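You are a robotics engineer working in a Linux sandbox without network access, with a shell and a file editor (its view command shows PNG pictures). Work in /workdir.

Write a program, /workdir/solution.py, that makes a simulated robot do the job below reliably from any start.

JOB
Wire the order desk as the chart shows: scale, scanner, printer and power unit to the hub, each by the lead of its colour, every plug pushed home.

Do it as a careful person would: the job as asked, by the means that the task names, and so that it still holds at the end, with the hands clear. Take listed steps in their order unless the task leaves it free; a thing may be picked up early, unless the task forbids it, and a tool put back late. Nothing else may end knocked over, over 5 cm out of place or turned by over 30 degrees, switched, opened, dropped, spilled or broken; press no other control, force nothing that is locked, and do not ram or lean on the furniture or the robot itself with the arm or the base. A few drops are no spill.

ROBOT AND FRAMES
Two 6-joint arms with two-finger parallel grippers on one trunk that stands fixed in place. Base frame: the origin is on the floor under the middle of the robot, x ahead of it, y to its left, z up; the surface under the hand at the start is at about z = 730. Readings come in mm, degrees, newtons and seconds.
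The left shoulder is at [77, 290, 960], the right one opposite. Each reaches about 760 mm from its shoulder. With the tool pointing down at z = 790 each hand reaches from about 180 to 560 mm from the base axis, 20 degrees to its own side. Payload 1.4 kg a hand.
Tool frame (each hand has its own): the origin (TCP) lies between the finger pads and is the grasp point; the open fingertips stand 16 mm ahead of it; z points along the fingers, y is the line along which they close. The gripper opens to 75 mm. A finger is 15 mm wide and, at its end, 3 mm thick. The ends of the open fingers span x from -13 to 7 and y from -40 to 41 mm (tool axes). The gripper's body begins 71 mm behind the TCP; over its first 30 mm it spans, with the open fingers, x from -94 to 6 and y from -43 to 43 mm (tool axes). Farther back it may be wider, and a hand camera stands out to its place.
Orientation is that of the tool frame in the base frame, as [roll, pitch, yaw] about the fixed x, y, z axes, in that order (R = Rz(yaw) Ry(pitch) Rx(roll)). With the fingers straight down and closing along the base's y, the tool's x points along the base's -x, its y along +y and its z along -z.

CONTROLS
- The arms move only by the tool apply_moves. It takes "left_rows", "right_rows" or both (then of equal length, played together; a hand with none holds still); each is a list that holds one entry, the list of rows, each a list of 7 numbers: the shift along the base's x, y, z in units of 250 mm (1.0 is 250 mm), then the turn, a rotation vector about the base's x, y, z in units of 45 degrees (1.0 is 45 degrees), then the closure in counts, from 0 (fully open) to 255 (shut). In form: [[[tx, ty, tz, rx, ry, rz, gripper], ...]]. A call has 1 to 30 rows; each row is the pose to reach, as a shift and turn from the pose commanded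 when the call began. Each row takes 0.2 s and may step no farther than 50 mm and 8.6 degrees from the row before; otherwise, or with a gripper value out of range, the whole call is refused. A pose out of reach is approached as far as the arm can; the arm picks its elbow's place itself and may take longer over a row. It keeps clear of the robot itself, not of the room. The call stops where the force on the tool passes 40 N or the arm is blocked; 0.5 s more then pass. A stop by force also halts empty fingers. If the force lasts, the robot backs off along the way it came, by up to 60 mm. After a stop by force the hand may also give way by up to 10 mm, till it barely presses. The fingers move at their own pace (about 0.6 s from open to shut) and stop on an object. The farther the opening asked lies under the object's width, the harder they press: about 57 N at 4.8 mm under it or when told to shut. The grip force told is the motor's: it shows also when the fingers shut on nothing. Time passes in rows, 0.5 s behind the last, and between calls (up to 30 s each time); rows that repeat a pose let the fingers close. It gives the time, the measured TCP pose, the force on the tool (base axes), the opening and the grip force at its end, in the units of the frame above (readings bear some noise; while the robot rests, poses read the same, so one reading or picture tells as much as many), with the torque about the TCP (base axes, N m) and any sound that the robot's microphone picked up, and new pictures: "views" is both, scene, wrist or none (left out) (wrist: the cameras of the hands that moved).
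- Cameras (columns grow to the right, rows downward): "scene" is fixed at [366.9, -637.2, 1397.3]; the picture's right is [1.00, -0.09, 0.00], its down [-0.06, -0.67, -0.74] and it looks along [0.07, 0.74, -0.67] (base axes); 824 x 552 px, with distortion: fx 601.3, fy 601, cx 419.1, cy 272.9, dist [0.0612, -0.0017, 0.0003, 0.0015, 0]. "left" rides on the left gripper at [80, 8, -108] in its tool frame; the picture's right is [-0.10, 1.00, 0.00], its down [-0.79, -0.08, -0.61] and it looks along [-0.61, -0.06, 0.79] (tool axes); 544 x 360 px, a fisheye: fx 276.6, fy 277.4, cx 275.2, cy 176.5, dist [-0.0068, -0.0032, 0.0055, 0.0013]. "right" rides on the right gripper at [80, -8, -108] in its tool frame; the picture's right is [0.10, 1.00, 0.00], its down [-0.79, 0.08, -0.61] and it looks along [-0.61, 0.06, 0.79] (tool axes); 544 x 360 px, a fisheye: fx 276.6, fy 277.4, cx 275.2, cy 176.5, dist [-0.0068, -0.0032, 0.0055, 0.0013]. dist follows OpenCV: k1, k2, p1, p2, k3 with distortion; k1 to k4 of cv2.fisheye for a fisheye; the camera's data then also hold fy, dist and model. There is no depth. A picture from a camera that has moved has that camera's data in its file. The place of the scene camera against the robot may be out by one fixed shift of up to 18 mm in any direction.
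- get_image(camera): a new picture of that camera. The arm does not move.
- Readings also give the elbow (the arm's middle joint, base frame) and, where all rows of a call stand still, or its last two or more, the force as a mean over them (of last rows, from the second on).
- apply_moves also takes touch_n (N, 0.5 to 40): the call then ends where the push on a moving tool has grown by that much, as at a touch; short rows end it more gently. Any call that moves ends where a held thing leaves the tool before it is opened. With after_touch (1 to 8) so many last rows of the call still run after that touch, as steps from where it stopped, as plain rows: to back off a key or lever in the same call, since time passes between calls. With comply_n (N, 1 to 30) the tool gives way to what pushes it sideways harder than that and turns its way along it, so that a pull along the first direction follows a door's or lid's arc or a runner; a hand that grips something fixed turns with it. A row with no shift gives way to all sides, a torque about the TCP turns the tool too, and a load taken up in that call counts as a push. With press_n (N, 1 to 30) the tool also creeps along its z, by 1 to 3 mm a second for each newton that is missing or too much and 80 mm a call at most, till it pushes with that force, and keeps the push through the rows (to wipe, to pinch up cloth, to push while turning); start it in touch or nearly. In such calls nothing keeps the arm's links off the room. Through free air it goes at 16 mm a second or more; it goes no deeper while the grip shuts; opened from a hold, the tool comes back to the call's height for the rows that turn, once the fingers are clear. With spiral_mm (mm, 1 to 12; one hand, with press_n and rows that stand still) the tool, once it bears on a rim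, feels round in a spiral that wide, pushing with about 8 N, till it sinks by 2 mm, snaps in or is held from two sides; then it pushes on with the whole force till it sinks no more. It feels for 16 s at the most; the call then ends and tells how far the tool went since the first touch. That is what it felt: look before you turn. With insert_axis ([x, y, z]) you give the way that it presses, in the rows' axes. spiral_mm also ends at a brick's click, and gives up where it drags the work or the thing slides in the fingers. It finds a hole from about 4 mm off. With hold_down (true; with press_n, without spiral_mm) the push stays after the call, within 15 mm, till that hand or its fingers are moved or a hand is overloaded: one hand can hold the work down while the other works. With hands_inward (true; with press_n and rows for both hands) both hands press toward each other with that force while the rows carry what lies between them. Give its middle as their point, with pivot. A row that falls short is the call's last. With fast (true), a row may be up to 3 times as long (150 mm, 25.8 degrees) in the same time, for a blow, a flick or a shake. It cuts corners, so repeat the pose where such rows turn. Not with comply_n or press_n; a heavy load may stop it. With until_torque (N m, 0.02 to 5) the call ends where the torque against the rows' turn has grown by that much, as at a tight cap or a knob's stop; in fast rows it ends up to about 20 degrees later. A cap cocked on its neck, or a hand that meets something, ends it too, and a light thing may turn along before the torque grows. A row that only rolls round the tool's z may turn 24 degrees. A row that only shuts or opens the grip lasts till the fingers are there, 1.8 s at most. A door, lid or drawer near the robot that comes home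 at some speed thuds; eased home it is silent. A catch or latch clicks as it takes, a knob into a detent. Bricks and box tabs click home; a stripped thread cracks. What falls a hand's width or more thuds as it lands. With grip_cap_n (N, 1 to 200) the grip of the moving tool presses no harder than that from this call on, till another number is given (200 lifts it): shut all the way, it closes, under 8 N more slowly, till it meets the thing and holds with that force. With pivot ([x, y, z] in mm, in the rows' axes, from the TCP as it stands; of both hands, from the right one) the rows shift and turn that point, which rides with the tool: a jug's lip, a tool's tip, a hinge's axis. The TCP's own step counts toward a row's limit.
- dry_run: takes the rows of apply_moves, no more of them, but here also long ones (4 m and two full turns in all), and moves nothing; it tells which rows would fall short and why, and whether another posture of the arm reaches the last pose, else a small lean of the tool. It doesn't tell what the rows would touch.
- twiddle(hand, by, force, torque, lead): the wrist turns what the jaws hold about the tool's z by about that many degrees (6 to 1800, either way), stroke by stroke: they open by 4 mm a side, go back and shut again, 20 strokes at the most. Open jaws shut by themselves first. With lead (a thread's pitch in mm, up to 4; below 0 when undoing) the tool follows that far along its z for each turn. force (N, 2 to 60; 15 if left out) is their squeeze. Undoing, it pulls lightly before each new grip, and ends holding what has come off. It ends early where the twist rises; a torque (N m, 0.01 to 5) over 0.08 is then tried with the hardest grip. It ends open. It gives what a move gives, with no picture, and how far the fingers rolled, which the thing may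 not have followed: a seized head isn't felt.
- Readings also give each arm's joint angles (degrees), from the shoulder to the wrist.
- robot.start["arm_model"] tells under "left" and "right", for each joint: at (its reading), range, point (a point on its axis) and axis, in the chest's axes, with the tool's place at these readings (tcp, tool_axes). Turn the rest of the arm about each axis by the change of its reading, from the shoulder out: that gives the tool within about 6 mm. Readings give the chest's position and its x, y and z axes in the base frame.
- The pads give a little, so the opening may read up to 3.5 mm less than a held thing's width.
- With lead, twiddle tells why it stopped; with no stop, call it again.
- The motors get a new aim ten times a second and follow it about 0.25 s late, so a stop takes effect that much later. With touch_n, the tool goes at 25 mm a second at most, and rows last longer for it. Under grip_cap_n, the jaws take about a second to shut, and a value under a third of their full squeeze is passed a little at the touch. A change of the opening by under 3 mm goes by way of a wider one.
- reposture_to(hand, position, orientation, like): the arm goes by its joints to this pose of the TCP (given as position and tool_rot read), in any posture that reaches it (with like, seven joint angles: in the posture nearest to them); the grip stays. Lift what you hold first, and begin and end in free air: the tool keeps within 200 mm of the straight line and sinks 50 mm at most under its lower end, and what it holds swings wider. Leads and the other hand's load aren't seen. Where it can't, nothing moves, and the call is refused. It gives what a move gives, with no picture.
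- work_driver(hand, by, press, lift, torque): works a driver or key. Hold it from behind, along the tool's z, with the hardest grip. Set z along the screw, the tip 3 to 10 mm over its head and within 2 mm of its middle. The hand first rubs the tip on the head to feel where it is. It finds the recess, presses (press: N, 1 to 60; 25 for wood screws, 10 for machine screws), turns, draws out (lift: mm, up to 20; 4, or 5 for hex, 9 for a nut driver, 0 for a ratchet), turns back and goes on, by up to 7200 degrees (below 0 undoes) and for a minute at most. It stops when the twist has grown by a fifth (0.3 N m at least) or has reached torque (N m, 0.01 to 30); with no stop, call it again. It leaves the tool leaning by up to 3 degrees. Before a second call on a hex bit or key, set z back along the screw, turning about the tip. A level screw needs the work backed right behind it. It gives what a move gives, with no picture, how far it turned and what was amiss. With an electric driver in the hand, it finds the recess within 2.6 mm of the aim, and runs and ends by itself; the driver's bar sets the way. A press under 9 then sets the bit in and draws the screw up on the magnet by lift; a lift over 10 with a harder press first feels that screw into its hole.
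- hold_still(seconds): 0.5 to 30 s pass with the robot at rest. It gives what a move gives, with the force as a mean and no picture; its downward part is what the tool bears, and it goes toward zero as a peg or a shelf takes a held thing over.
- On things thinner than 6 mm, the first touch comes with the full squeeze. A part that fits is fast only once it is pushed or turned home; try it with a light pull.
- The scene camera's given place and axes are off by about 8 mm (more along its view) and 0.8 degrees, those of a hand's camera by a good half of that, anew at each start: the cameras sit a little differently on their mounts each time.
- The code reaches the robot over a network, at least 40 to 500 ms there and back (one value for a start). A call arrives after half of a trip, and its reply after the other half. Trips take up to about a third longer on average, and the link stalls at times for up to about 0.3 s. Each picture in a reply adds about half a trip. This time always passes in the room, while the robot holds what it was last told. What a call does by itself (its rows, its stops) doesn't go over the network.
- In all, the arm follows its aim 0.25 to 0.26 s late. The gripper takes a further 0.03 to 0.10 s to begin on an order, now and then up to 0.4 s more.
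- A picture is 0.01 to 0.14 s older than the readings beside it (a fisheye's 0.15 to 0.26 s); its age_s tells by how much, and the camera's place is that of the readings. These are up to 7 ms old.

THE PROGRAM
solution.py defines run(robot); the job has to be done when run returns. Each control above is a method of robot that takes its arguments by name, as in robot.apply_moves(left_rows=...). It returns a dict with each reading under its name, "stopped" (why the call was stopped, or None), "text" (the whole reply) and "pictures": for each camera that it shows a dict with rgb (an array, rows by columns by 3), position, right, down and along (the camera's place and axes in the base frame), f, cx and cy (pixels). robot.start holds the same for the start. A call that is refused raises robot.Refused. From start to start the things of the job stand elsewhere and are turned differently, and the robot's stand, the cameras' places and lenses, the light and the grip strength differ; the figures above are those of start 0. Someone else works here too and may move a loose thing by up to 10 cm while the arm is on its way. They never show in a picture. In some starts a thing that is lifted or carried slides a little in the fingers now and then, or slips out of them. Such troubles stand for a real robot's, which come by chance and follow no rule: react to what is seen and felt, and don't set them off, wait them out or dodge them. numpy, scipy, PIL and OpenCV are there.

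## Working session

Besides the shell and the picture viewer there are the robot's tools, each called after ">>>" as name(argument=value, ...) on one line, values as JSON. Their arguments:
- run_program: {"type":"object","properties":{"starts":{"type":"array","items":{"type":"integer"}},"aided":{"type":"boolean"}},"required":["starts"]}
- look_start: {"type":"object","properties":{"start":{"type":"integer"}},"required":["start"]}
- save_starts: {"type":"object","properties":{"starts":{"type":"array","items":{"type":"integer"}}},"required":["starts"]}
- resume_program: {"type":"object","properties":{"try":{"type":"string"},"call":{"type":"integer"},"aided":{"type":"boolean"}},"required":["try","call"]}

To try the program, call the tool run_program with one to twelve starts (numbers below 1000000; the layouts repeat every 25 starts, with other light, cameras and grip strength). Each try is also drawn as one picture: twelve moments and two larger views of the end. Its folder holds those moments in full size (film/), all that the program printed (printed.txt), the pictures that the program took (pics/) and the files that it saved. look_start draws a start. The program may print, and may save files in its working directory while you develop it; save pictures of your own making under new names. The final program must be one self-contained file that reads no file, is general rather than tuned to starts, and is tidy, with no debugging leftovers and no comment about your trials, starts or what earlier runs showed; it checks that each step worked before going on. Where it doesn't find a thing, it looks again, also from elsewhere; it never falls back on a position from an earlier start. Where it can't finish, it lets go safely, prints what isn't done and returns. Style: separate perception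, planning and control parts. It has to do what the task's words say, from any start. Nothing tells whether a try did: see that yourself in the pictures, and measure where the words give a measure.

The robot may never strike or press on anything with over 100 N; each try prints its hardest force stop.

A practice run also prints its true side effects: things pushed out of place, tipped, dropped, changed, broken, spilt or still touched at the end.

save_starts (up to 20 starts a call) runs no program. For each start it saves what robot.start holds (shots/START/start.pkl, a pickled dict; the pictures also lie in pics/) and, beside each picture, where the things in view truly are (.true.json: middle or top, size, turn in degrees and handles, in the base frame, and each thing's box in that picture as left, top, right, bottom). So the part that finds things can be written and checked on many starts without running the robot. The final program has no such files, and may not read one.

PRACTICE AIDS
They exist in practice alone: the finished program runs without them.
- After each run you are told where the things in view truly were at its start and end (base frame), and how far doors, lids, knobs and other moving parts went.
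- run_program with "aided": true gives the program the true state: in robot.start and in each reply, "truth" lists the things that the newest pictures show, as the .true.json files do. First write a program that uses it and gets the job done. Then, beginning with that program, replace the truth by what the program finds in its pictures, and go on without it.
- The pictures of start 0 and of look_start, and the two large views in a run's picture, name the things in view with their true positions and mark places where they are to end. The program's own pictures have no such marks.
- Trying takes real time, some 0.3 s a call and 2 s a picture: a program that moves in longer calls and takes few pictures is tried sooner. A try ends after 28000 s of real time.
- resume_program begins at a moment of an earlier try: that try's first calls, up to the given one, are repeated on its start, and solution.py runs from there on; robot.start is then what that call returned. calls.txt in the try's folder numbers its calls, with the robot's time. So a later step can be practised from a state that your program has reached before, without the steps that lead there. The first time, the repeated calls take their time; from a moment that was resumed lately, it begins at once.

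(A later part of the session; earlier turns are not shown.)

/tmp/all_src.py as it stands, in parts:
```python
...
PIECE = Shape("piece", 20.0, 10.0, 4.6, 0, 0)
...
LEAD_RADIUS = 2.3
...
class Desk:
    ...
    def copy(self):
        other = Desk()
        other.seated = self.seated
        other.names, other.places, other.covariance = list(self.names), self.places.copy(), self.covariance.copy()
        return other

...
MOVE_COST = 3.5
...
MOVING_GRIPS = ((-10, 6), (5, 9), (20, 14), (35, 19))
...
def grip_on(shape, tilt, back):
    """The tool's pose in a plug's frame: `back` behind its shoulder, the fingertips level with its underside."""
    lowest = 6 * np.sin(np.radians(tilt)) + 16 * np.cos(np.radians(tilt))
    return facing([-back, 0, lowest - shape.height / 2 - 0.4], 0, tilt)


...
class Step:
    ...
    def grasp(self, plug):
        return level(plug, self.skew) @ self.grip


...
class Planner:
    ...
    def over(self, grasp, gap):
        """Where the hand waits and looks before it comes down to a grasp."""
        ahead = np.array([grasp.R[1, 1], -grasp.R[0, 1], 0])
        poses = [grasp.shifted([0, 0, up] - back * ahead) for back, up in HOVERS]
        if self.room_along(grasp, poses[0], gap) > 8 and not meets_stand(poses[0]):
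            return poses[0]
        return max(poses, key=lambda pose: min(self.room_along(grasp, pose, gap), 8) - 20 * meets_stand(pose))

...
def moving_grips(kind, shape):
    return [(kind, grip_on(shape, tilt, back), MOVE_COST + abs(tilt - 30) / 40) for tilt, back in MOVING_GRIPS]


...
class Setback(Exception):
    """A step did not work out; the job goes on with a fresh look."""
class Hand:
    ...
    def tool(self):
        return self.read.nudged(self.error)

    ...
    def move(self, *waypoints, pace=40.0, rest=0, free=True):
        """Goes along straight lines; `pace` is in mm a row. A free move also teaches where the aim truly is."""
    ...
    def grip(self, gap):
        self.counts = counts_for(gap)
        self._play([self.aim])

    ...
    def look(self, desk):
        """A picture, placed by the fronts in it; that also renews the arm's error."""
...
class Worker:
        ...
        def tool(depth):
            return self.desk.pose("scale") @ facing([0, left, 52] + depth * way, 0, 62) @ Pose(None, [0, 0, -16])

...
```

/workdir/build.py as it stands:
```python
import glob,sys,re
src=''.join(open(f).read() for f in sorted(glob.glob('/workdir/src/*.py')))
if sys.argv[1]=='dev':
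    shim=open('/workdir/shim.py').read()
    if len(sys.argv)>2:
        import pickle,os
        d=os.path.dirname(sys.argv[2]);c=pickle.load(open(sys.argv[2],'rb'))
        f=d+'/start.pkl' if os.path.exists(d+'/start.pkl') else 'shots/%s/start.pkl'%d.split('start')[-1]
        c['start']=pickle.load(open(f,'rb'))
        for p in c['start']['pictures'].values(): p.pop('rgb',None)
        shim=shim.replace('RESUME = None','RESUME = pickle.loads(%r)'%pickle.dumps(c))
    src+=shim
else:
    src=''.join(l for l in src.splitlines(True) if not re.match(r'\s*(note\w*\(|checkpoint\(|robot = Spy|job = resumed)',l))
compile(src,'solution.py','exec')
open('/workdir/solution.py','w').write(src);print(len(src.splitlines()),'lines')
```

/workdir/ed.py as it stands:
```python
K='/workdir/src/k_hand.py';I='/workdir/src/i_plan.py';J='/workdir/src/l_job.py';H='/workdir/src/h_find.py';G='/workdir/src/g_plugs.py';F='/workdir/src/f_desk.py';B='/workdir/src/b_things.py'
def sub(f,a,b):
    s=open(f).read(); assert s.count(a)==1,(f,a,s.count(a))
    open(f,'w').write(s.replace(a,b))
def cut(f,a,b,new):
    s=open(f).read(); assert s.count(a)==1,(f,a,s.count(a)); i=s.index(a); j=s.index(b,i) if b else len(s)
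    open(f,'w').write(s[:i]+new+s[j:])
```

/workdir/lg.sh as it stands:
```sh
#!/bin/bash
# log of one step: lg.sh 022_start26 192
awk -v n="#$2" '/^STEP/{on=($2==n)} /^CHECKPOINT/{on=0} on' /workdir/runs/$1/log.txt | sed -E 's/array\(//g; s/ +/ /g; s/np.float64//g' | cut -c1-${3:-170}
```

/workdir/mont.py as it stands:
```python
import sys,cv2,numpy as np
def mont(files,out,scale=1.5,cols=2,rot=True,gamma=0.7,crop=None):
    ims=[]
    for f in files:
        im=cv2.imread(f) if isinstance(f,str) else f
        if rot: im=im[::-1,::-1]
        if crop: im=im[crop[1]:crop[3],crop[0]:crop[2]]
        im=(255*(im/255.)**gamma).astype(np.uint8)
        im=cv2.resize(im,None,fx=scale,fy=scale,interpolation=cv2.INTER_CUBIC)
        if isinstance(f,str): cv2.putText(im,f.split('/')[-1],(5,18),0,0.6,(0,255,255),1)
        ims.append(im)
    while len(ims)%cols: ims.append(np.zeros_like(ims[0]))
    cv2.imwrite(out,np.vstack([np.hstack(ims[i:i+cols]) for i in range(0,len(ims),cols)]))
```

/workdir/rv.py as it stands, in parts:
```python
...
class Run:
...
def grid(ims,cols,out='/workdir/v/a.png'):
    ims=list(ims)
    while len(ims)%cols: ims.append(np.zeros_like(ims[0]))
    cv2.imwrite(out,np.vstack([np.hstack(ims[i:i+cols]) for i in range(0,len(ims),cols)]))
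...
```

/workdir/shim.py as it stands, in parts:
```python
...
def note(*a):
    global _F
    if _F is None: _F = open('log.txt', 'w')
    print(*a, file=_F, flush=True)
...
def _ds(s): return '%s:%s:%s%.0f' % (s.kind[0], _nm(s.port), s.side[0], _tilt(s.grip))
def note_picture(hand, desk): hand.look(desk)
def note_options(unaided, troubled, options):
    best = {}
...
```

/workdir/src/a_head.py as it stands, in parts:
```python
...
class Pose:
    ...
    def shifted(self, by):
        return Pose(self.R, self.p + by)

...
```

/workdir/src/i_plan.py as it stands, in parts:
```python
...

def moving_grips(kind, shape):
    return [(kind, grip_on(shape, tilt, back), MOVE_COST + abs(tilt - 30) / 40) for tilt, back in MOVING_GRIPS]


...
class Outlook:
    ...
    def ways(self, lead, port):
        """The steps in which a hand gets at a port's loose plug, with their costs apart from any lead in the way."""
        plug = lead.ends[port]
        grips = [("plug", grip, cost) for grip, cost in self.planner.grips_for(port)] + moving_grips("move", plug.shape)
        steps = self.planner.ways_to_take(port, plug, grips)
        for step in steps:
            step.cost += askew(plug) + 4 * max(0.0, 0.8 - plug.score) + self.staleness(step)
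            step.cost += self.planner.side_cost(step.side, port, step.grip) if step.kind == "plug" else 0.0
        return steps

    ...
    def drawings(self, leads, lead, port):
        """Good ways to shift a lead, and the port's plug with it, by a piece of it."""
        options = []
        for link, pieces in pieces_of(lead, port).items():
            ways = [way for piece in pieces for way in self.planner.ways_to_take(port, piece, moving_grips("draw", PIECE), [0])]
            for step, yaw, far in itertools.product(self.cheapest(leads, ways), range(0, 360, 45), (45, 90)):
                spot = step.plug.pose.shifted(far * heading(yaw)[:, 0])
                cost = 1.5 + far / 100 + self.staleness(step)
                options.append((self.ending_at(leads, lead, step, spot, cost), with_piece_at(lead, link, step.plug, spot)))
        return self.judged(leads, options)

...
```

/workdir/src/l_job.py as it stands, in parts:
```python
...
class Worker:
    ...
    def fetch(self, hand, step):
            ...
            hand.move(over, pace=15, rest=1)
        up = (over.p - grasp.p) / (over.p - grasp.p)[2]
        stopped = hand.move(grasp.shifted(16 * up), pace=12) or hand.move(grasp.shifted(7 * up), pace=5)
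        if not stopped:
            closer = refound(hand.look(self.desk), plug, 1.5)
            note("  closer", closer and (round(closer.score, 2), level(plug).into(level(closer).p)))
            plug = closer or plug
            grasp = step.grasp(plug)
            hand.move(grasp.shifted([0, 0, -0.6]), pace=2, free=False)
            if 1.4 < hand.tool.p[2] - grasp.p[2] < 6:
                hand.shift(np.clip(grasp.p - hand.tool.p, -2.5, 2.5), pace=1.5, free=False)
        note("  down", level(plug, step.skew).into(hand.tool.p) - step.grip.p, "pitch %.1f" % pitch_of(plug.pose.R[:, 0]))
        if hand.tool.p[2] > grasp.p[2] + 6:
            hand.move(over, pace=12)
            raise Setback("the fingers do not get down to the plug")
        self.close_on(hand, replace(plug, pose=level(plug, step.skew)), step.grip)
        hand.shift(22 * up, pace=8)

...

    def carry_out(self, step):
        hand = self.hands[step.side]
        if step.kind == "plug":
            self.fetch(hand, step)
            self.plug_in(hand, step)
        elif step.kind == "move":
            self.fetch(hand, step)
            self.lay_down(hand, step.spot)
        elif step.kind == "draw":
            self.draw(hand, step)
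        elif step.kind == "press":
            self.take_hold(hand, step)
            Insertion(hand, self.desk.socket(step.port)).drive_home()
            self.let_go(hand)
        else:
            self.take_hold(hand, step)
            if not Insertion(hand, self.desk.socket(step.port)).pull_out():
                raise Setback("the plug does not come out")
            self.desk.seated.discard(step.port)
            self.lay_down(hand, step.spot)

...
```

```bash
cd /workdir && for d in runs/025_start*; do echo $d; grep -E "^(STEP|DRAWN|NONE|SETB|  draw)" $d/log.txt | cut -c1-150; done; cat /tmp/show.py; grep -B8 -A8 "  draw" runs/025_start2/log.txt | head -22 | cut -c1-150
```

```text
runs/025_start2
STEP #13 t=19 real=42 draw r/sca right tilt 35  cost 5.6 [265.  12. 733.] yaw 75 SPOT [268. -24. 733.]  
  draw 0.0 [1.74 0.36 2.35]
SETBACK the fingers do not catch the lead
DRAWN r/sca link 7 was (399,-27|-34) pred (409,-32|-17) is (402,-27|-38)
DRAWN r/hub link 7 was (359,-84|-34) pred (376,-96|-15) is (357,-87|-34)
STEP #30 t=49 real=95 draw w/pow left tilt 35  cost 5.6 [ 238. -197.  733.] yaw -87 SPOT [ 271. -175.  733.]  
  draw 1.5 [ 0.88 -1.35  2.92]
DRAWN w/hub link 6 was (361,-148|11) pred (393,-136|-1) is (393,-133|0)
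DRAWN w/pow link 6 was (375,-218|11) pred (408,-213|-4) is (418,-214|-5)
STEP #48 t=84 real=157 draw y/hub right tilt 35  cost 5.6 [225. 175. 733.] yaw 93 SPOT [225. 140. 733.]  
  draw 0.0 [2.77 5.77 8.54]
SETBACK the fingers do not catch the lead
DRAWN y/sca link 8 was (396,250|-19) pred (393,247|-1) is (397,250|-22)
DRAWN y/hub link 8 was (337,84|-19) pred (350,77|1) is (337,83|-24)
STEP #63 t=114 real=211 draw b/hub right tilt -10  cost 6.5 [ 270. -270.  733.] yaw 0 SPOT [ 312. -302.  733.]  
  draw 2.5 [ 1.52 -0.64  4.3 ]
DRAWN b/hub link 2 was (337,-261|7) pred (366,-284|11) is (364,-285|12)
DRAWN b/pri link 2 was (359,-437|4) pred (360,-438|15) is (359,-439|12)
runs/025_start20
STEP #13 t=18 real=39 draw r/sca right tilt 35  cost 5.6 [309.  55. 733.] yaw 43 SPOT [348.  30. 733.]  
  draw 1.5 [0.71 1.09 2.95]
DRAWN r/sca link 6 was (438,13|-27) pred (474,-4|-20) is (474,0|-19)
DRAWN r/hub link 6 was (404,-49|-27) pred (435,-70|-20) is (440,-70|-18)
STEP #31 t=50 real=95 draw w/pow left tilt 35  cost 8.1 [ 293. -208.  733.] yaw -75 SPOT [ 296. -172.  733.]  sb2.5
  draw 1.4 [ 0.03 -2.1   3.09]
DRAWN w/hub link 6 was (399,-125|28) pred (410,-115|6) is (411,-112|10)
DRAWN w/pow link 6 was (432,-189|27) pred (440,-184|7) is (445,-193|11)
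STEP #49 t=82 real=155 draw y/hub left tilt 35  cost 5.6 [401.  79. 733.] yaw 10 SPOT [442. 113. 733.]  
  draw 1.4 [-0.55  0.11  1.07]
DRAWN y/sca link 11 was (462,259|1) pred (463,259|-4) is (462,258|-1)
DRAWN y/hub link 11 was (468,82|2) pred (499,106|-1) is (499,109|2)
STEP #65 t=106 real=203 draw b/hub right tilt 5  cost 7.7 [ 297. -276.  733.] yaw 62 SPOT [ 302. -357.  733.]  sw1.2
  draw 1.9 [1.48 0.07 1.27]
DRAWN b/hub link 7 was (456,-244|-32) pred (460,-251|11) is (456,-241|10)
DRAWN b/pri link 7 was (386,-406|-27) pred (406,-424|13) is (412,-426|4)
runs/025_start5
STEP #12 t=17 real=40 draw r/sca right tilt 35  cost 6.0 [289. 161. 733.] yaw 108 SPOT [222. 107. 733.]  
  draw 1.3 [2.85 2.88 4.03]
DRAWN r/sca link 7 was (410,221|7) pred (346,181|21) is (365,181|17)
DRAWN r/hub link 7 was (420,152|8) pred (353,114|22) is (361,79|2)
STEP #32 t=57 real=115 draw w/pow right tilt 35  cost 5.6 [358.  23. 733.] yaw 61 SPOT [318.  32. 733.]  
  draw 0.0 [-0.66 -0.27  1.61]
SETBACK the fingers do not catch the lead
DRAWN w/hub link 6 was (494,20|-10) pred (449,26|-8) is (488,23|-14)
DRAWN w/pow link 6 was (482,-49|-11) pred (440,-40|-7) is (483,-50|-8)
STEP #49 t=88 real=170 draw y/hub left tilt 20  cost 5.7 [355. 244. 733.] yaw 2 SPOT [396. 276. 733.]  
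  draw 2.0 [1.59 0.49 1.14]
DRAWN y/sca link 10 was (396,439|17) pred (396,440|11) is (395,440|10)
DRAWN y/hub link 10 was (448,270|16) pred (481,293|10) is (480,287|6)
STEP #65 t=115 real=223 draw b/hub left tilt 35  cost 5.6 [ 271. -145.  733.] yaw -88 SPOT [ 226. -155.  733.]  
  draw 1.1 [ 3.26 -3.21  6.44]
DRAWN b/hub link 5 was (382,-58|17) pred (345,-70|12) is (342,-63|13)
DRAWN b/pri link 5 was (446,-218|21) pred (423,-215|13) is (443,-216|4)
import sys
exec(open('/workdir/rv.py').read())
r=Run(sys.argv[1]);ims=[]
for n in sys.argv[2:]:
    n=int(n);n=min(r.by,key=lambda k:abs(k-n))
    im=cv2.imread(r.files[n])[::-1,::-1].copy();cv2.putText(im,str(n),(4,18),0,.6,(0,255,255),2);ims.append(im)
grid(ims,3 if len(ims)>4 else 2)
STEP #13 t=19 real=42 draw r/sca right tilt 35  cost 5.6 [265.  12. 733.] yaw 75 SPOT [268. -24. 733.]  
    #14 t=26 l 5 [311.3, 347.4, 866.6] F [1.0, 0.1, -0.2] gap 75.0 
    #15 t=29 r 13 [263.9, -2.3, 782.1] F [0.2, -0.4, 0.0] gap 21.7 
   look #16 r {'hub': 4, 'scanner': 12, 'scale': 18} [-1.97 -3.82 -0.13  0.88 -0.43  0.69]
    #17 t=30 r 2 [261.4, 2.4, 762.2] F [-0.7, 0.3, 0.0] gap 21.7 
    #18 t=31 r 2 [262.8, 4.7, 753.4] F [0.3, -0.6, 0.8] gap 21.7 
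    #19 t=33 r 4 [260.8, 2.6, 747.9] F [-1.7, -2.9, 7.1] gap 21.5 
    #20 t=34 r 1 [263.7, 3.9, 748.2] F [-0.7, -0.8, 2.4] gap 0.0 
  draw 0.0 [1.74 0.36 2.35]
   look #21 r {'scanner': 12, 'scale': 19} [-1.92 -3.95  0.22  0.85  0.45 -0.4 ]
    #22 t=35 r 1 [263.2, 4.1, 748.1] F [-0.1, -0.4, 1.2] gap 22.0 
    #23 t=37 r 5 [259.0, -3.9, 781.0] F [-0.2, -0.4, -1.3] gap 22.0 
SETBACK the fingers do not catch the lead
    #24 t=40 r 14 [309.7, -342.6, 870.4] F [-0.2, -0.9, 0.4] gap 22.0 
    #25 t=43 l 11 [334.4, 8.8, 866.3] F [-1.5, 0.7, -0.6] gap 75.0 
   look #26 l {'hub': 22, 'scanner': 13, 'power': 9, 'printer': 4, 'scale': 19} [ 3.14  0.8  -5.61 -0.84  3.25 -0.69]
    #27 t=46 l 7 [334.2, 193.1, 870.3] F [1.6, -0.3, -0.4] gap 75.0 
--
STEP #30 t=49 real=95 draw w/pow left tilt 35  cost 5.6 [ 238. -197.  733.] yaw -87 SPOT [ 271. -175.  733.]  
    #31 t=57 r 10 [309.3, -500.6, 866.5] F [-0.4, 1.0, 0.5] gap 74.7 
    #32 t=61 l 15 [239.6, -180.9, 781.3] F [0.2, -0.5, 0.3] gap 21.9 
   look #33 l {'power': 9, 'printer': 7} [ 2.88 -3.44 -4.4   5.58  1.37 -3.73]
```

```bash
cd /workdir && cat > /tmp/s2.py <<'EOF'
import sys
exec(open('/workdir/rv.py').read())
import re
ims=[]
for name in sys.argv[1:]:
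    r=Run(name);t=open(r.d+'/log.txt').read()
    for m in re.finditer(r'look #(\d+)[^\n]*\n(?:    #[^\n]*\n){4,5}  draw ([\d.]+)[^\n]*\n(?:    #[^\n]*\n)?   look #(\d+)',t):
        if float(m[2])>0.5 and len(ims)>5: continue
        for n in (int(m[1]),int(m[3])):
            im=cv2.imread(r.files[n])[::-1,::-1][60:330,130:430].copy();cv2.putText(im,'%s %d gap %s'%(name[9:],n,m[2]),(4,18),0,.6,(0,255,255),2);ims.append(im)
grid(ims,4)
EOF
python /tmp/s2.py 025_start2 025_start5; ./lg.sh 025_start2 48 | head -12; ./lg.sh 025_start5 32 | head -12
```

```text
STEP #48 t=84 real=157 draw y/hub right tilt 35 cost 5.6 [225. 175. 733.] yaw 93 SPOT [225. 140. 733.] 
 #49 t=92 l 10 [309.9, 496.9, 870.8] F [-1.4, -1.5, -0.4] gap 74.9 
 #50 t=96 r 16 [228.0, 162.3, 778.5] F [0.8, 0.1, -0.3] gap 21.9 
 look #51 r False [-3.26 0.07 1.26 -3.83 -3.92 2.29]
 #52 t=97 r 2 [230.5, 170.8, 760.5] F [-0.9, -1.2, 0.9] gap 21.9 
 #53 t=98 r 2 [230.7, 170.2, 753.4] F [-1.0, -0.6, 1.5] gap 21.9 
 #54 t=99 r 4 [232.4, 174.9, 753.1] F [-0.4, -1.7, 3.5] gap 21.9 
 #55 t=100 r 1 [232.5, 175.3, 752.8] F [-0.7, -0.8, 3.1] gap 0.0 
 draw 0.0 [2.77 5.77 8.54]
 look #56 r False [-3.26 0.07 1.26 -3.83 -3.92 2.29]
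 #57 t=102 r 1 [234.7, 176.6, 753.6] F [0.8, -0.9, 2.8] gap 22.0 
 #58 t=103 r 5 [231.2, 162.0, 781.2] F [0.3, 1.3, -0.9] gap 22.0 
STEP #32 t=57 real=115 draw w/pow right tilt 35 cost 5.6 [358. 23. 733.] yaw 61 SPOT [318. 32. 733.] 
 #33 t=65 r 11 [350.6, 11.1, 782.3] F [-1.0, -1.2, 0.1] gap 22.0 
 look #34 r {'hub': 30, 'power': 9} [-0.26 0.34 0.89 0.63 -5.87 -1.34]
 #35 t=67 r 2 [353.1, 20.8, 764.3] F [-1.1, 0.0, -0.2] gap 22.0 
 #36 t=68 r 2 [354.3, 22.6, 755.7] F [1.8, 1.4, 0.5] gap 22.0 
 #37 t=70 r 4 [352.6, 20.9, 749.2] F [-2.6, -3.7, 3.9] gap 22.0 
 #38 t=71 r 1 [352.8, 20.9, 749.5] F [-1.1, -1.5, 1.8] gap 0.0 
 draw 0.0 [-0.66 -0.27 1.61]
 look #39 r {'hub': 35, 'power': 8} [-0.09 0.4 0.99 0.39 -5.46 -1.41]
 #40 t=72 r 1 [351.3, 22.0, 749.5] F [-2.7, -0.5, 3.9] gap 22.0 
 #41 t=74 r 5 [349.1, 13.5, 784.3] F [0.0, -0.2, -0.4] gap 22.0 
SETBACK the fingers do not catch the lead
```

View /workdir/v/a.png

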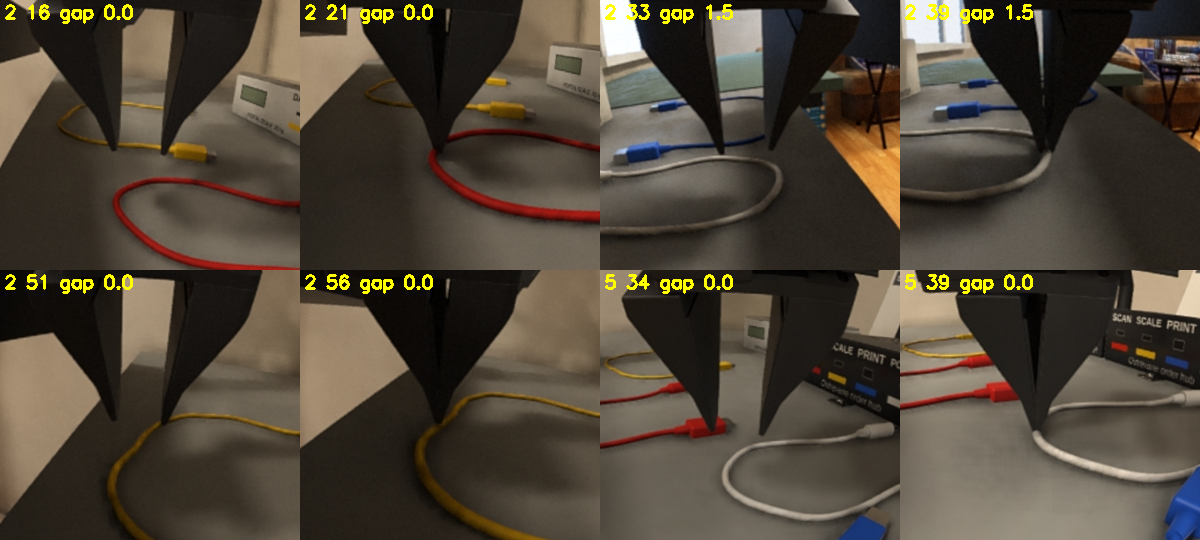

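```bash
cd /workdir && cat > /tmp/e5.py <<'EOF'
from ed import *
sub(I,'''def moving_grips(kind, shape):
    return [(kind, grip_on(shape, tilt, back), MOVE_COST + abs(tilt - 30) / 40) for tilt, back in MOVING_GRIPS]''','''def moving_grips(kind, shape, best_tilt):
    return [(kind, grip_on(shape, tilt, back), MOVE_COST + abs(tilt - best_tilt) / 40) for tilt, back in MOVING_GRIPS]''')
sub(I,'moving_grips("move", plug.shape)','moving_grips("move", plug.shape, 30)')
sub(I,'moving_grips("draw", PIECE)','moving_grips("draw", PIECE, 8)')
cut(J,'''        hand.move(grasp.shifted([0, 0, -0.6]), pace=2, free=False)
        hand.grip(0)
        caught''','    def carry_out','''        for press in (2.0, 6.0):
            hand.move(grasp.shifted([0, 0, -press]), pace=2, rest=1, free=False)
            hand.grip(0)
            caught = hand.gap > LEAD_RADIUS / 3
            note("  draw", hand.gap, hand.tool.p - grasp.p)
            if caught:
                hand.move(grasp.shifted([0, 0, 6]), pace=4, free=False)
                hand.move(goal.shifted([0, 0, 6]), pace=8, rest=1, free=False)
            hand.grip(gap)
            if caught:
                break
        hand.move(self.planner.over(hand.target, gap), pace=12, rest=1)
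        if not caught:
            raise Setback("the fingers do not catch the lead")

''')
sub('/workdir/shim.py','def note_picture(hand, desk): hand.look(desk)\n','')
EOF
python /tmp/e5.py && python build.py dev
```

```text
2590 lines
```

>>> run_program(starts=[70,73,74,67,78,58,62,51,57,65,50,71], aided=true)

```text
start 70: the program ran to its end; ended at 754 s after 420 calls; force stops 0; side effects: none; picture: runs/026_start70/film.png
truly, at the start (base frame, mm): red lead middle [345.0, 21.0, 733.0]; red plug middle [440.0, 11.0, 736.0], turned -118.0 degrees; red plug middle [405.0, -51.0, 735.0], turned -117.0 degrees; yellow lead middle [366.0, 164.0, 732.0]; yellow plug middle [460.0, 256.0, 734.0], turned -88.0 degrees; yellow plug middle [468.0, 80.0, 735.0], turned -88.0 degrees; blue lead middle [333.0, -287.0, 734.0]; blue plug middle [389.0, -409.0, 736.0], turned -114.0 degrees; blue plug middle [460.0, -248.0, 736.0], turned -114.0 degrees; white lead middle [340.0, -201.0, 733.0]; white plug middle [433.0, -192.0, 737.0], turned -63.0 degrees; white plug middle [400.0, -128.0, 736.0], turned -61.0 degrees; slip printer middle [640.0, -358.0, 794.0], turned -87.0 degrees; postal scale middle [623.0, 192.0, 768.0], turned -81.0 degrees
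truly, at the end (base frame, mm): red lead middle [435.0, 5.0, 757.0]; red plug middle [523.0, 41.0, 770.0], turned -90.0 degrees; red plug middle [520.0, -31.0, 770.0], turned -90.0 degrees; yellow lead middle [430.0, 13.0, 748.0]; yellow plug middle [528.0, 112.0, 769.0], turned -81.0 degrees; yellow plug middle [520.0, -77.0, 770.0], turned -90.0 degrees; blue lead middle [436.0, -235.0, 752.0]; blue plug middle [535.0, -318.0, 769.0], turned -87.0 degrees; blue plug middle [521.0, -124.0, 770.0], turned -87.0 degrees; white lead middle [441.0, -204.0, 760.0]; white plug middle [521.0, -169.0, 770.0], turned -112.0 degrees; white plug middle [520.0, -240.0, 770.0], turned -93.0 degrees; postal scale middle [623.0, 192.0, 768.0], turned -81.0 degrees; slip printer middle [640.0, -358.0, 794.0], turned -87.0 degrees
4 setbacks; All eight plugs are home.

start 73: the program ran to its end; ended at 1046 s after 587 calls; force stops 1, the hardest at 40 N; side effects: none; picture: runs/026_start73/film.png
truly, at the start (base frame, mm): red lead middle [311.0, 50.0, 734.0]; red plug middle [339.0, 142.0, 736.0], turned -42.0 degrees; red plug middle [411.0, 76.0, 735.0], turned -55.0 degrees; yellow lead middle [320.0, 302.0, 732.0]; yellow plug middle [414.0, 393.0, 734.0], turned -88.0 degrees; yellow plug middle [421.0, 217.0, 735.0], turned -88.0 degrees; blue lead middle [299.0, -177.0, 732.0]; blue plug middle [390.0, -275.0, 736.0], turned -96.0 degrees; blue plug middle [408.0, -100.0, 736.0], turned -96.0 degrees; white lead middle [313.0, 31.0, 734.0]; white plug middle [365.0, -42.0, 736.0], turned -119.0 degrees; white plug middle [409.0, 15.0, 737.0], turned -118.0 degrees; postal scale middle [563.0, 340.0, 768.0], turned -85.0 degrees; slip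 printer middle [574.0, -227.0, 794.0], turned -109.0 degrees
truly, at the end (base frame, mm): red lead middle [345.0, 20.0, 742.0]; red plug middle [346.0, 97.0, 736.0], turned -39.0 degrees; red plug middle [322.0, 93.0, 740.0], turned 9.0 degrees; yellow lead middle [373.0, 166.0, 750.0]; yellow plug middle [463.0, 268.0, 769.0], turned -85.0 degrees; yellow plug middle [471.0, 73.0, 770.0], turned -90.0 degrees; blue lead middle [383.0, -56.0, 752.0]; blue plug middle [491.0, -153.0, 770.0], turned -108.0 degrees; blue plug middle [473.0, 27.0, 770.0], turned -90.0 degrees; white lead middle [387.0, -51.0, 752.0]; white plug middle [471.0, -91.0, 770.0], turned -91.0 degrees; white plug middle [471.0, -19.0, 770.0], turned -91.0 degrees; postal scale middle [563.0, 340.0, 768.0], turned -85.0 degrees; slip printer middle [574.0, -227.0, 794.0], turned -109.0 degrees
11 setbacks; CUT

start 74: the program ran to its end; ended at 419 s after 298 calls; force stops 0; side effects: none; picture: runs/026_start74/film.png
truly, at the start (base frame, mm): red lead middle [327.0, 183.0, 733.0]; red plug middle [418.0, 213.0, 736.0], turned -93.0 degrees; red plug middle [412.0, 142.0, 735.0], turned -93.0 degrees; yellow lead middle [351.0, 388.0, 732.0]; yellow plug middle [474.0, 432.0, 734.0], turned -112.0 degrees; yellow plug middle [409.0, 269.0, 735.0], turned -112.0 degrees; blue lead middle [331.0, -138.0, 732.0]; blue plug middle [410.0, -246.0, 736.0], turned -103.0 degrees; blue plug middle [448.0, -74.0, 736.0], turned -103.0 degrees; white lead middle [399.0, 97.0, 733.0]; white plug middle [466.0, 41.0, 736.0], turned -116.0 degrees; white plug middle [498.0, 105.0, 736.0], turned -116.0 degrees; postal scale middle [653.0, 367.0, 768.0], turned -102.0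 degrees; slip printer middle [620.0, -153.0, 794.0], turned -89.0 degrees
truly, at the end (base frame, mm): red lead middle [438.0, 211.0, 754.0]; red plug middle [523.0, 241.0, 770.0], turned -90.0 degrees; red plug middle [520.0, 168.0, 770.0], turned -89.0 degrees; yellow lead middle [434.0, 228.0, 751.0]; yellow plug middle [537.0, 326.0, 770.0], turned -101.0 degrees; yellow plug middle [521.0, 123.0, 770.0], turned -90.0 degrees; blue lead middle [424.0, -17.0, 749.0]; blue plug middle [517.0, -110.0, 769.0], turned -89.0 degrees; blue plug middle [522.0, 77.0, 771.0], turned -90.0 degrees; white lead middle [436.0, -19.0, 760.0]; white plug middle [521.0, -41.0, 770.0], turned -91.0 degrees; white plug middle [521.0, 31.0, 770.0], turned -91.0 degrees; slip printer middle [620.0, -153.0, 794.0], turned -89.0 degrees; postal scale middle [653.0, 367.0, 768.0], turned -102.0 degrees
1 setbacks; All eight plugs are home.

start 67: the program ran to its end; ended at 529 s after 350 calls; force stops 0; side effects: none; picture: runs/026_start67/film.png
truly, at the start (base frame, mm): red lead middle [351.0, 108.0, 733.0]; red plug middle [437.0, 152.0, 736.0], turned -85.0 degrees; red plug middle [441.0, 80.0, 735.0], turned -85.0 degrees; yellow lead middle [322.0, 211.0, 733.0]; yellow plug middle [425.0, 293.0, 734.0], turned -93.0 degrees; yellow plug middle [415.0, 117.0, 735.0], turned -93.0 degrees; blue lead middle [225.0, -85.0, 733.0]; blue plug middle [318.0, -182.0, 736.0], turned -95.0 degrees; blue plug middle [333.0, -8.0, 736.0], turned -95.0 degrees; white lead middle [350.0, 2.0, 733.0]; white plug middle [439.0, -28.0, 736.0], turned -86.0 degrees; white plug middle [434.0, 44.0, 736.0], turned -86.0 degrees; slip printer middle [558.0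, -206.0, 794.0], turned -93.0 degrees; postal scale middle [615.0, 333.0, 768.0], turned -89.0 degrees
truly, at the end (base frame, mm): red lead middle [386.0, 156.0, 756.0]; red plug middle [473.0, 191.0, 770.0], turned -90.0 degrees; red plug middle [470.0, 119.0, 771.0], turned -90.0 degrees; yellow lead middle [397.0, 175.0, 756.0]; yellow plug middle [510.0, 268.0, 770.0], turned -89.0 degrees; yellow plug middle [471.0, 73.0, 770.0], turned -90.0 degrees; blue lead middle [369.0, -61.0, 748.0]; blue plug middle [458.0, -156.0, 770.0], turned -93.0 degrees; blue plug middle [472.0, 27.0, 770.0], turned -90.0 degrees; white lead middle [385.0, -55.0, 759.0]; white plug middle [471.0, -91.0, 770.0], turned -90.0 degrees; white plug middle [471.0, -19.0, 770.0], turned -90.0 degrees; slip printer middle [558.0, -206.0, 794.0], turned -93.0 degrees; postal scale middle [615.0, 333.0, 768.0], turned -89.0 degrees
1 setbacks; All eight plugs are home.

start 78: the program ran to its end; ended at 451 s after 317 calls; force stops 1, the hardest at 40 N; side effects: none; picture: runs/026_start78/film.png
truly, at the start (base frame, mm): red lead middle [408.0, 231.0, 734.0]; red plug middle [461.0, 312.0, 736.0], turned -54.0 degrees; red plug middle [501.0, 244.0, 735.0], turned -59.0 degrees; yellow lead middle [407.0, 350.0, 732.0]; yellow plug middle [457.0, 470.0, 734.0], turned -65.0 degrees; yellow plug middle [534.0, 312.0, 735.0], turned -64.0 degrees; blue lead middle [344.0, -190.0, 732.0]; blue plug middle [450.0, -272.0, 736.0], turned -87.0 degrees; blue plug middle [439.0, -96.0, 736.0], turned -87.0 degrees; white lead middle [390.0, -19.0, 733.0]; white plug middle [473.0, -63.0, 736.0], turned -95.0 degrees; white plug middle [480.0, 9.0,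 736.0], turned -95.0 degrees
truly, at the end (base frame, mm): red lead middle [435.0, 204.0, 756.0]; red plug middle [523.0, 241.0, 770.0], turned -90.0 degrees; red plug middle [520.0, 169.0, 769.0], turned -90.0 degrees; yellow lead middle [461.0, 234.0, 747.0]; yellow plug middle [578.0, 326.0, 769.0], turned -93.0 degrees; yellow plug middle [520.0, 123.0, 770.0], turned -90.0 degrees; blue lead middle [450.0, -18.0, 748.0]; blue plug middle [567.0, -117.0, 770.0], turned -105.0 degrees; blue plug middle [523.0, 77.0, 770.0], turned -90.0 degrees; white lead middle [435.0, -6.0, 759.0]; white plug middle [521.0, -41.0, 770.0], turned -90.0 degrees; white plug middle [521.0, 31.0, 770.0], turned -90.0 degrees; slip printer middle [654.0, -187.0, 794.0], turned -105.0 degrees; postal scale middle [688.0, 384.0, 768.0], turned -93.0 degrees
1 setbacks; All eight plugs are home.

start 58: the program ran to its end; ended at 744 s after 483 calls; force stops 0; side effects: none; picture: runs/026_start58/film.png
truly, at the start (base frame, mm): red lead middle [295.0, 66.0, 733.0]; red plug middle [355.0, 141.0, 736.0], turned -61.0 degrees; red plug middle [388.0, 77.0, 735.0], turned -60.0 degrees; yellow lead middle [313.0, 287.0, 732.0]; yellow plug middle [402.0, 384.0, 734.0], turned -85.0 degrees; yellow plug middle [419.0, 209.0, 735.0], turned -85.0 degrees; blue lead middle [277.0, -255.0, 732.0]; blue plug middle [407.0, -283.0, 736.0], turned -61.0 degrees; blue plug middle [321.0, -129.0, 736.0], turned -61.0 degrees; white lead middle [335.0, -66.0, 733.0]; white plug middle [426.0, -87.0, 736.0], turned -80.0 degrees; white plug middle [414.0, -16.0, 736.0], turned -80.0 degrees; slip printer middle [587.0, -212.0, 794.0], turned -88.0 degrees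; postal scale middle [566.0, 339.0, 768.0], turned -88.0 degrees
truly, at the end (base frame, mm): red lead middle [386.0, 156.0, 753.0]; red plug middle [473.0, 191.0, 770.0], turned -90.0 degrees; red plug middle [471.0, 119.0, 770.0], turned -90.0 degrees; yellow lead middle [394.0, 179.0, 757.0]; yellow plug middle [462.0, 272.0, 770.0], turned -88.0 degrees; yellow plug middle [468.0, 75.0, 769.0], turned -96.0 degrees; blue lead middle [384.0, -76.0, 747.0]; blue plug middle [483.0, -172.0, 770.0], turned -88.0 degrees; blue plug middle [472.0, 27.0, 769.0], turned -90.0 degrees; white lead middle [385.0, -54.0, 758.0]; white plug middle [471.0, -91.0, 770.0], turned -90.0 degrees; white plug middle [471.0, -19.0, 770.0], turned -90.0 degrees; postal scale middle [566.0, 339.0, 768.0], turned -88.0 degrees; slip printer middle [587.0, -212.0, 794.0], turned -88.0 degrees
4 setbacks; All eight plugs are home.

start 62: the program ran to its end; ended at 505 s after 348 calls; force stops 0; side effects: none; picture: runs/026_start62/film.png
truly, at the start (base frame, mm): red lead middle [387.0, 130.0, 733.0]; red plug middle [483.0, 121.0, 736.0], turned -117.0 degrees; red plug middle [447.0, 58.0, 735.0], turned -117.0 degrees; yellow lead middle [344.0, 296.0, 732.0]; yellow plug middle [449.0, 374.0, 734.0], turned -96.0 degrees; yellow plug middle [433.0, 199.0, 735.0], turned -96.0 degrees; blue lead middle [373.0, -111.0, 732.0]; blue plug middle [470.0, -202.0, 736.0], turned -92.0 degrees; blue plug middle [475.0, -26.0, 736.0], turned -92.0 degrees; white lead middle [412.0, -102.0, 733.0]; white plug middle [492.0, -151.0, 736.0], turned -99.0 degrees; white plug middle [503.0, -80.0, 736.0], turned -99.0 degrees; slip printer middle [633.0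, -203.0, 794.0], turned -88.0 degrees
truly, at the end (base frame, mm): red lead middle [445.0, 127.0, 757.0]; red plug middle [523.0, 191.0, 770.0], turned -89.0 degrees; red plug middle [520.0, 119.0, 769.0], turned -90.0 degrees; yellow lead middle [439.0, 178.0, 756.0]; yellow plug middle [543.0, 281.0, 769.0], turned -89.0 degrees; yellow plug middle [520.0, 73.0, 770.0], turned -90.0 degrees; blue lead middle [430.0, -70.0, 749.0]; blue plug middle [529.0, -163.0, 770.0], turned -88.0 degrees; blue plug middle [522.0, 27.0, 770.0], turned -90.0 degrees; white lead middle [435.0, -54.0, 759.0]; white plug middle [521.0, -91.0, 770.0], turned -91.0 degrees; white plug middle [521.0, -19.0, 770.0], turned -90.0 degrees; slip printer middle [633.0, -203.0, 794.0], turned -88.0 degrees; postal scale middle [647.0, 347.0, 768.0], turned -89.0 degrees
3 setbacks; All eight plugs are home.

start 51: the program ran to its end; ended at 450 s after 300 calls; force stops 0; side effects: none; picture: runs/026_start51/film.png
truly, at the start (base frame, mm): red lead middle [307.0, -57.0, 736.0]; red plug middle [405.0, -50.0, 736.0], turned -109.0 degrees; red plug middle [374.0, -120.0, 735.0], turned -107.0 degrees; yellow lead middle [244.0, 230.0, 732.0]; yellow plug middle [342.0, 317.0, 734.0], turned -91.0 degrees; yellow plug middle [341.0, 141.0, 735.0], turned -91.0 degrees; blue lead middle [266.0, -309.0, 732.0]; blue plug middle [378.0, -381.0, 736.0], turned -82.0 degrees; blue plug middle [352.0, -207.0, 736.0], turned -82.0 degrees; white lead middle [310.0, -58.0, 733.0]; white plug middle [407.0, -84.0, 736.0], turned -87.0 degrees; white plug middle [384.0, -12.0, 736.0], turned -83.0 degrees; slip printer middle [563.0, -307.0, 794.0], turned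 -84.0 degrees; postal scale middle [576.0, 231.0, 768.0], turned -91.0 degrees
truly, at the end (base frame, mm): red lead middle [335.0, 56.0, 759.0]; red plug middle [423.0, 91.0, 770.0], turned -90.0 degrees; red plug middle [420.0, 19.0, 770.0], turned -92.0 degrees; yellow lead middle [354.0, 78.0, 749.0]; yellow plug middle [469.0, 169.0, 770.0], turned -91.0 degrees; yellow plug middle [420.0, -27.0, 770.0], turned -90.0 degrees; blue lead middle [347.0, -181.0, 748.0]; blue plug middle [457.0, -273.0, 770.0], turned -84.0 degrees; blue plug middle [422.0, -73.0, 770.0], turned -90.0 degrees; white lead middle [336.0, -156.0, 757.0]; white plug middle [421.0, -191.0, 769.0], turned -90.0 degrees; white plug middle [421.0, -119.0, 770.0], turned -90.0 degrees; slip printer middle [563.0, -307.0, 794.0], turned -84.0 degrees; postal scale middle [576.0, 231.0, 768.0], turned -91.0 degrees
1 setbacks; All eight plugs are home.

start 57: the program ran to its end; ended at 529 s after 340 calls; force stops 0; side effects: none; picture: runs/026_start57/film.png
truly, at the start (base frame, mm): red lead middle [325.0, 70.0, 733.0]; red plug middle [406.0, 119.0, 736.0], turned -81.0 degrees; red plug middle [416.0, 48.0, 735.0], turned -81.0 degrees; yellow lead middle [214.0, 81.0, 732.0]; yellow plug middle [288.0, 189.0, 734.0], turned -77.0 degrees; yellow plug middle [330.0, 18.0, 735.0], turned -77.0 degrees; blue lead middle [305.0, -373.0, 732.0]; blue plug middle [424.0, -433.0, 736.0], turned -75.0 degrees; blue plug middle [380.0, -263.0, 736.0], turned -75.0 degrees; white lead middle [332.0, -44.0, 733.0]; white plug middle [414.0, -89.0, 736.0], turned -96.0 degrees; white plug middle [422.0, -18.0, 736.0], turned -96.0 degrees; slip printer middle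 [568.0, -311.0, 794.0], turned -92.0 degrees; postal scale middle [563.0, 253.0, 768.0], turned -78.0 degrees
truly, at the end (base frame, mm): red lead middle [386.0, 55.0, 753.0]; red plug middle [473.0, 91.0, 770.0], turned -90.0 degrees; red plug middle [470.0, 19.0, 770.0], turned -90.0 degrees; yellow lead middle [378.0, 64.0, 753.0]; yellow plug middle [474.0, 168.0, 770.0], turned -78.0 degrees; yellow plug middle [470.0, -27.0, 770.0], turned -90.0 degrees; blue lead middle [373.0, -166.0, 753.0]; blue plug middle [469.0, -260.0, 770.0], turned -91.0 degrees; blue plug middle [472.0, -73.0, 770.0], turned -90.0 degrees; white lead middle [386.0, -154.0, 754.0]; white plug middle [471.0, -191.0, 770.0], turned -90.0 degrees; white plug middle [471.0, -119.0, 770.0], turned -90.0 degrees; postal scale middle [564.0, 254.0, 768.0], turned -78.0 degrees; slip printer middle [569.0, -309.0, 794.0], turned -93.0 degrees
0 setbacks; All eight plugs are home.

start 65: the program ran to its end; ended at 427 s after 310 calls; force stops 0; side effects: none; picture: runs/026_start65/film.png
truly, at the start (base frame, mm): red lead middle [370.0, 97.0, 733.0]; red plug middle [470.0, 94.0, 736.0], turned -120.0 degrees; red plug middle [432.0, 33.0, 735.0], turned -120.0 degrees; yellow lead middle [304.0, 258.0, 732.0]; yellow plug middle [423.0, 313.0, 734.0], turned -107.0 degrees; yellow plug middle [372.0, 145.0, 735.0], turned -107.0 degrees; blue lead middle [339.0, -200.0, 732.0]; blue plug middle [399.0, -319.0, 736.0], turned -112.0 degrees; blue plug middle [465.0, -155.0, 736.0], turned -112.0 degrees; white lead middle [370.0, -40.0, 733.0]; white plug middle [438.0, -105.0, 736.0], turned -111.0 degrees; white plug middle [464.0, -38.0, 736.0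], turned -111.0 degrees; slip printer middle [618.0, -260.0, 794.0], turned -93.0 degrees; postal scale middle [607.0, 272.0, 768.0], turned -90.0 degrees
truly, at the end (base frame, mm): red lead middle [436.0, 93.0, 760.0]; red plug middle [523.0, 141.0, 770.0], turned -90.0 degrees; red plug middle [520.0, 69.0, 770.0], turned -90.0 degrees; yellow lead middle [417.0, 113.0, 749.0]; yellow plug middle [501.0, 209.0, 770.0], turned -90.0 degrees; yellow plug middle [520.0, 23.0, 770.0], turned -90.0 degrees; blue lead middle [424.0, -114.0, 748.0]; blue plug middle [518.0, -210.0, 770.0], turned -93.0 degrees; blue plug middle [522.0, -23.0, 770.0], turned -90.0 degrees; white lead middle [435.0, -104.0, 760.0]; white plug middle [521.0, -141.0, 770.0], turned -91.0 degrees; white plug middle [521.0, -69.0, 770.0], turned -90.0 degrees; postal scale middle [607.0, 272.0, 768.0], turned -90.0 degrees; slip printer middle [618.0, -260.0, 794.0], turned -93.0 degrees
1 setbacks; All eight plugs are home.

start 50: the program ran to its end; ended at 1017 s after 522 calls; force stops 0; side effects: none; picture: runs/026_start50/film.png
truly, at the start (base frame, mm): red lead middle [350.0, 150.0, 733.0]; red plug middle [445.0, 164.0, 736.0], turned -104.0 degrees; red plug middle [426.0, 95.0, 735.0], turned -103.0 degrees; yellow lead middle [396.0, 335.0, 732.0]; yellow plug middle [500.0, 415.0, 734.0], turned -95.0 degrees; yellow plug middle [486.0, 239.0, 735.0], turned -95.0 degrees; blue lead middle [348.0, -180.0, 732.0]; blue plug middle [433.0, -283.0, 736.0], turned -99.0 degrees; blue plug middle [462.0, -109.0, 736.0], turned -99.0 degrees; white lead middle [397.0, 35.0, 733.0]; white plug middle [477.0, -14.0, 736.0], turned -99.0 degrees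; white plug middle [489.0, 56.0, 736.0], turned -100.0 degrees; postal scale middle [660.0, 344.0, 767.0], turned -76.0 degrees; slip printer middle [635.0, -228.0, 794.0], turned -97.0 degrees
truly, at the end (base frame, mm): red lead middle [435.0, 155.0, 758.0]; red plug middle [523.0, 191.0, 770.0], turned -90.0 degrees; red plug middle [520.0, 119.0, 770.0], turned -90.0 degrees; yellow lead middle [461.0, 174.0, 748.0]; yellow plug middle [521.0, 73.0, 770.0], turned -90.0 degrees; blue lead middle [436.0, -63.0, 756.0]; blue plug middle [538.0, -171.0, 770.0], turned -100.0 degrees; blue plug middle [522.0, 27.0, 770.0], turned -90.0 degrees; white lead middle [436.0, -52.0, 753.0]; white plug middle [521.0, -91.0, 770.0], turned -91.0 degrees; white plug middle [521.0, -19.0, 770.0], turned -92.0 degrees; slip printer middle [635.0, -228.0, 794.0], turned -97.0 degrees; postal scale middle [674.0, 352.0, 768.0], turned -79.0 degrees
4 setbacks; All eight plugs are home.

start 71: the program ran to its end; ended at 465 s after 304 calls; force stops 0; side effects: none; picture: runs/026_start71/film.png
truly, at the start (base frame, mm): red lead middle [321.0, 79.0, 733.0]; red plug middle [402.0, 131.0, 736.0], turned -79.0 degrees; red plug middle [413.0, 60.0, 735.0], turned -79.0 degrees; yellow lead middle [354.0, 257.0, 732.0]; yellow plug middle [432.0, 363.0, 734.0], turned -79.0 degrees; yellow plug middle [467.0, 190.0, 735.0], turned -79.0 degrees; blue lead middle [319.0, -220.0, 732.0]; blue plug middle [447.0, -256.0, 736.0], turned -64.0 degrees; blue plug middle [371.0, -97.0, 736.0], turned -64.0 degrees; white lead middle [382.0, -8.0, 733.0]; white plug middle [467.0, -48.0, 736.0], turned -93.0 degrees; white plug middle [470.0, 24.0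, 736.0], turned -93.0 degrees; postal scale middle [646.0, 332.0, 768.0], turned -85.0 degrees; slip printer middle [626.0, -204.0, 794.0], turned -86.0 degrees
truly, at the end (base frame, mm): red lead middle [436.0, 153.0, 753.0]; red plug middle [523.0, 191.0, 770.0], turned -89.0 degrees; red plug middle [520.0, 119.0, 769.0], turned -90.0 degrees; yellow lead middle [443.0, 179.0, 755.0]; yellow plug middle [551.0, 274.0, 770.0], turned -90.0 degrees; yellow plug middle [520.0, 73.0, 770.0], turned -90.0 degrees; blue lead middle [427.0, -72.0, 748.0]; blue plug middle [520.0, -167.0, 770.0], turned -86.0 degrees; blue plug middle [523.0, 27.0, 770.0], turned -90.0 degrees; white lead middle [435.0, -54.0, 759.0]; white plug middle [521.0, -91.0, 770.0], turned -90.0 degrees; white plug middle [521.0, -19.0, 770.0], turned -90.0 degrees; slip printer middle [626.0, -204.0, 794.0], turned -86.0 degrees; postal scale middle [656.0, 339.0, 768.0], turned -90.0 degrees
1 setbacks; All eight plugs are home.
```

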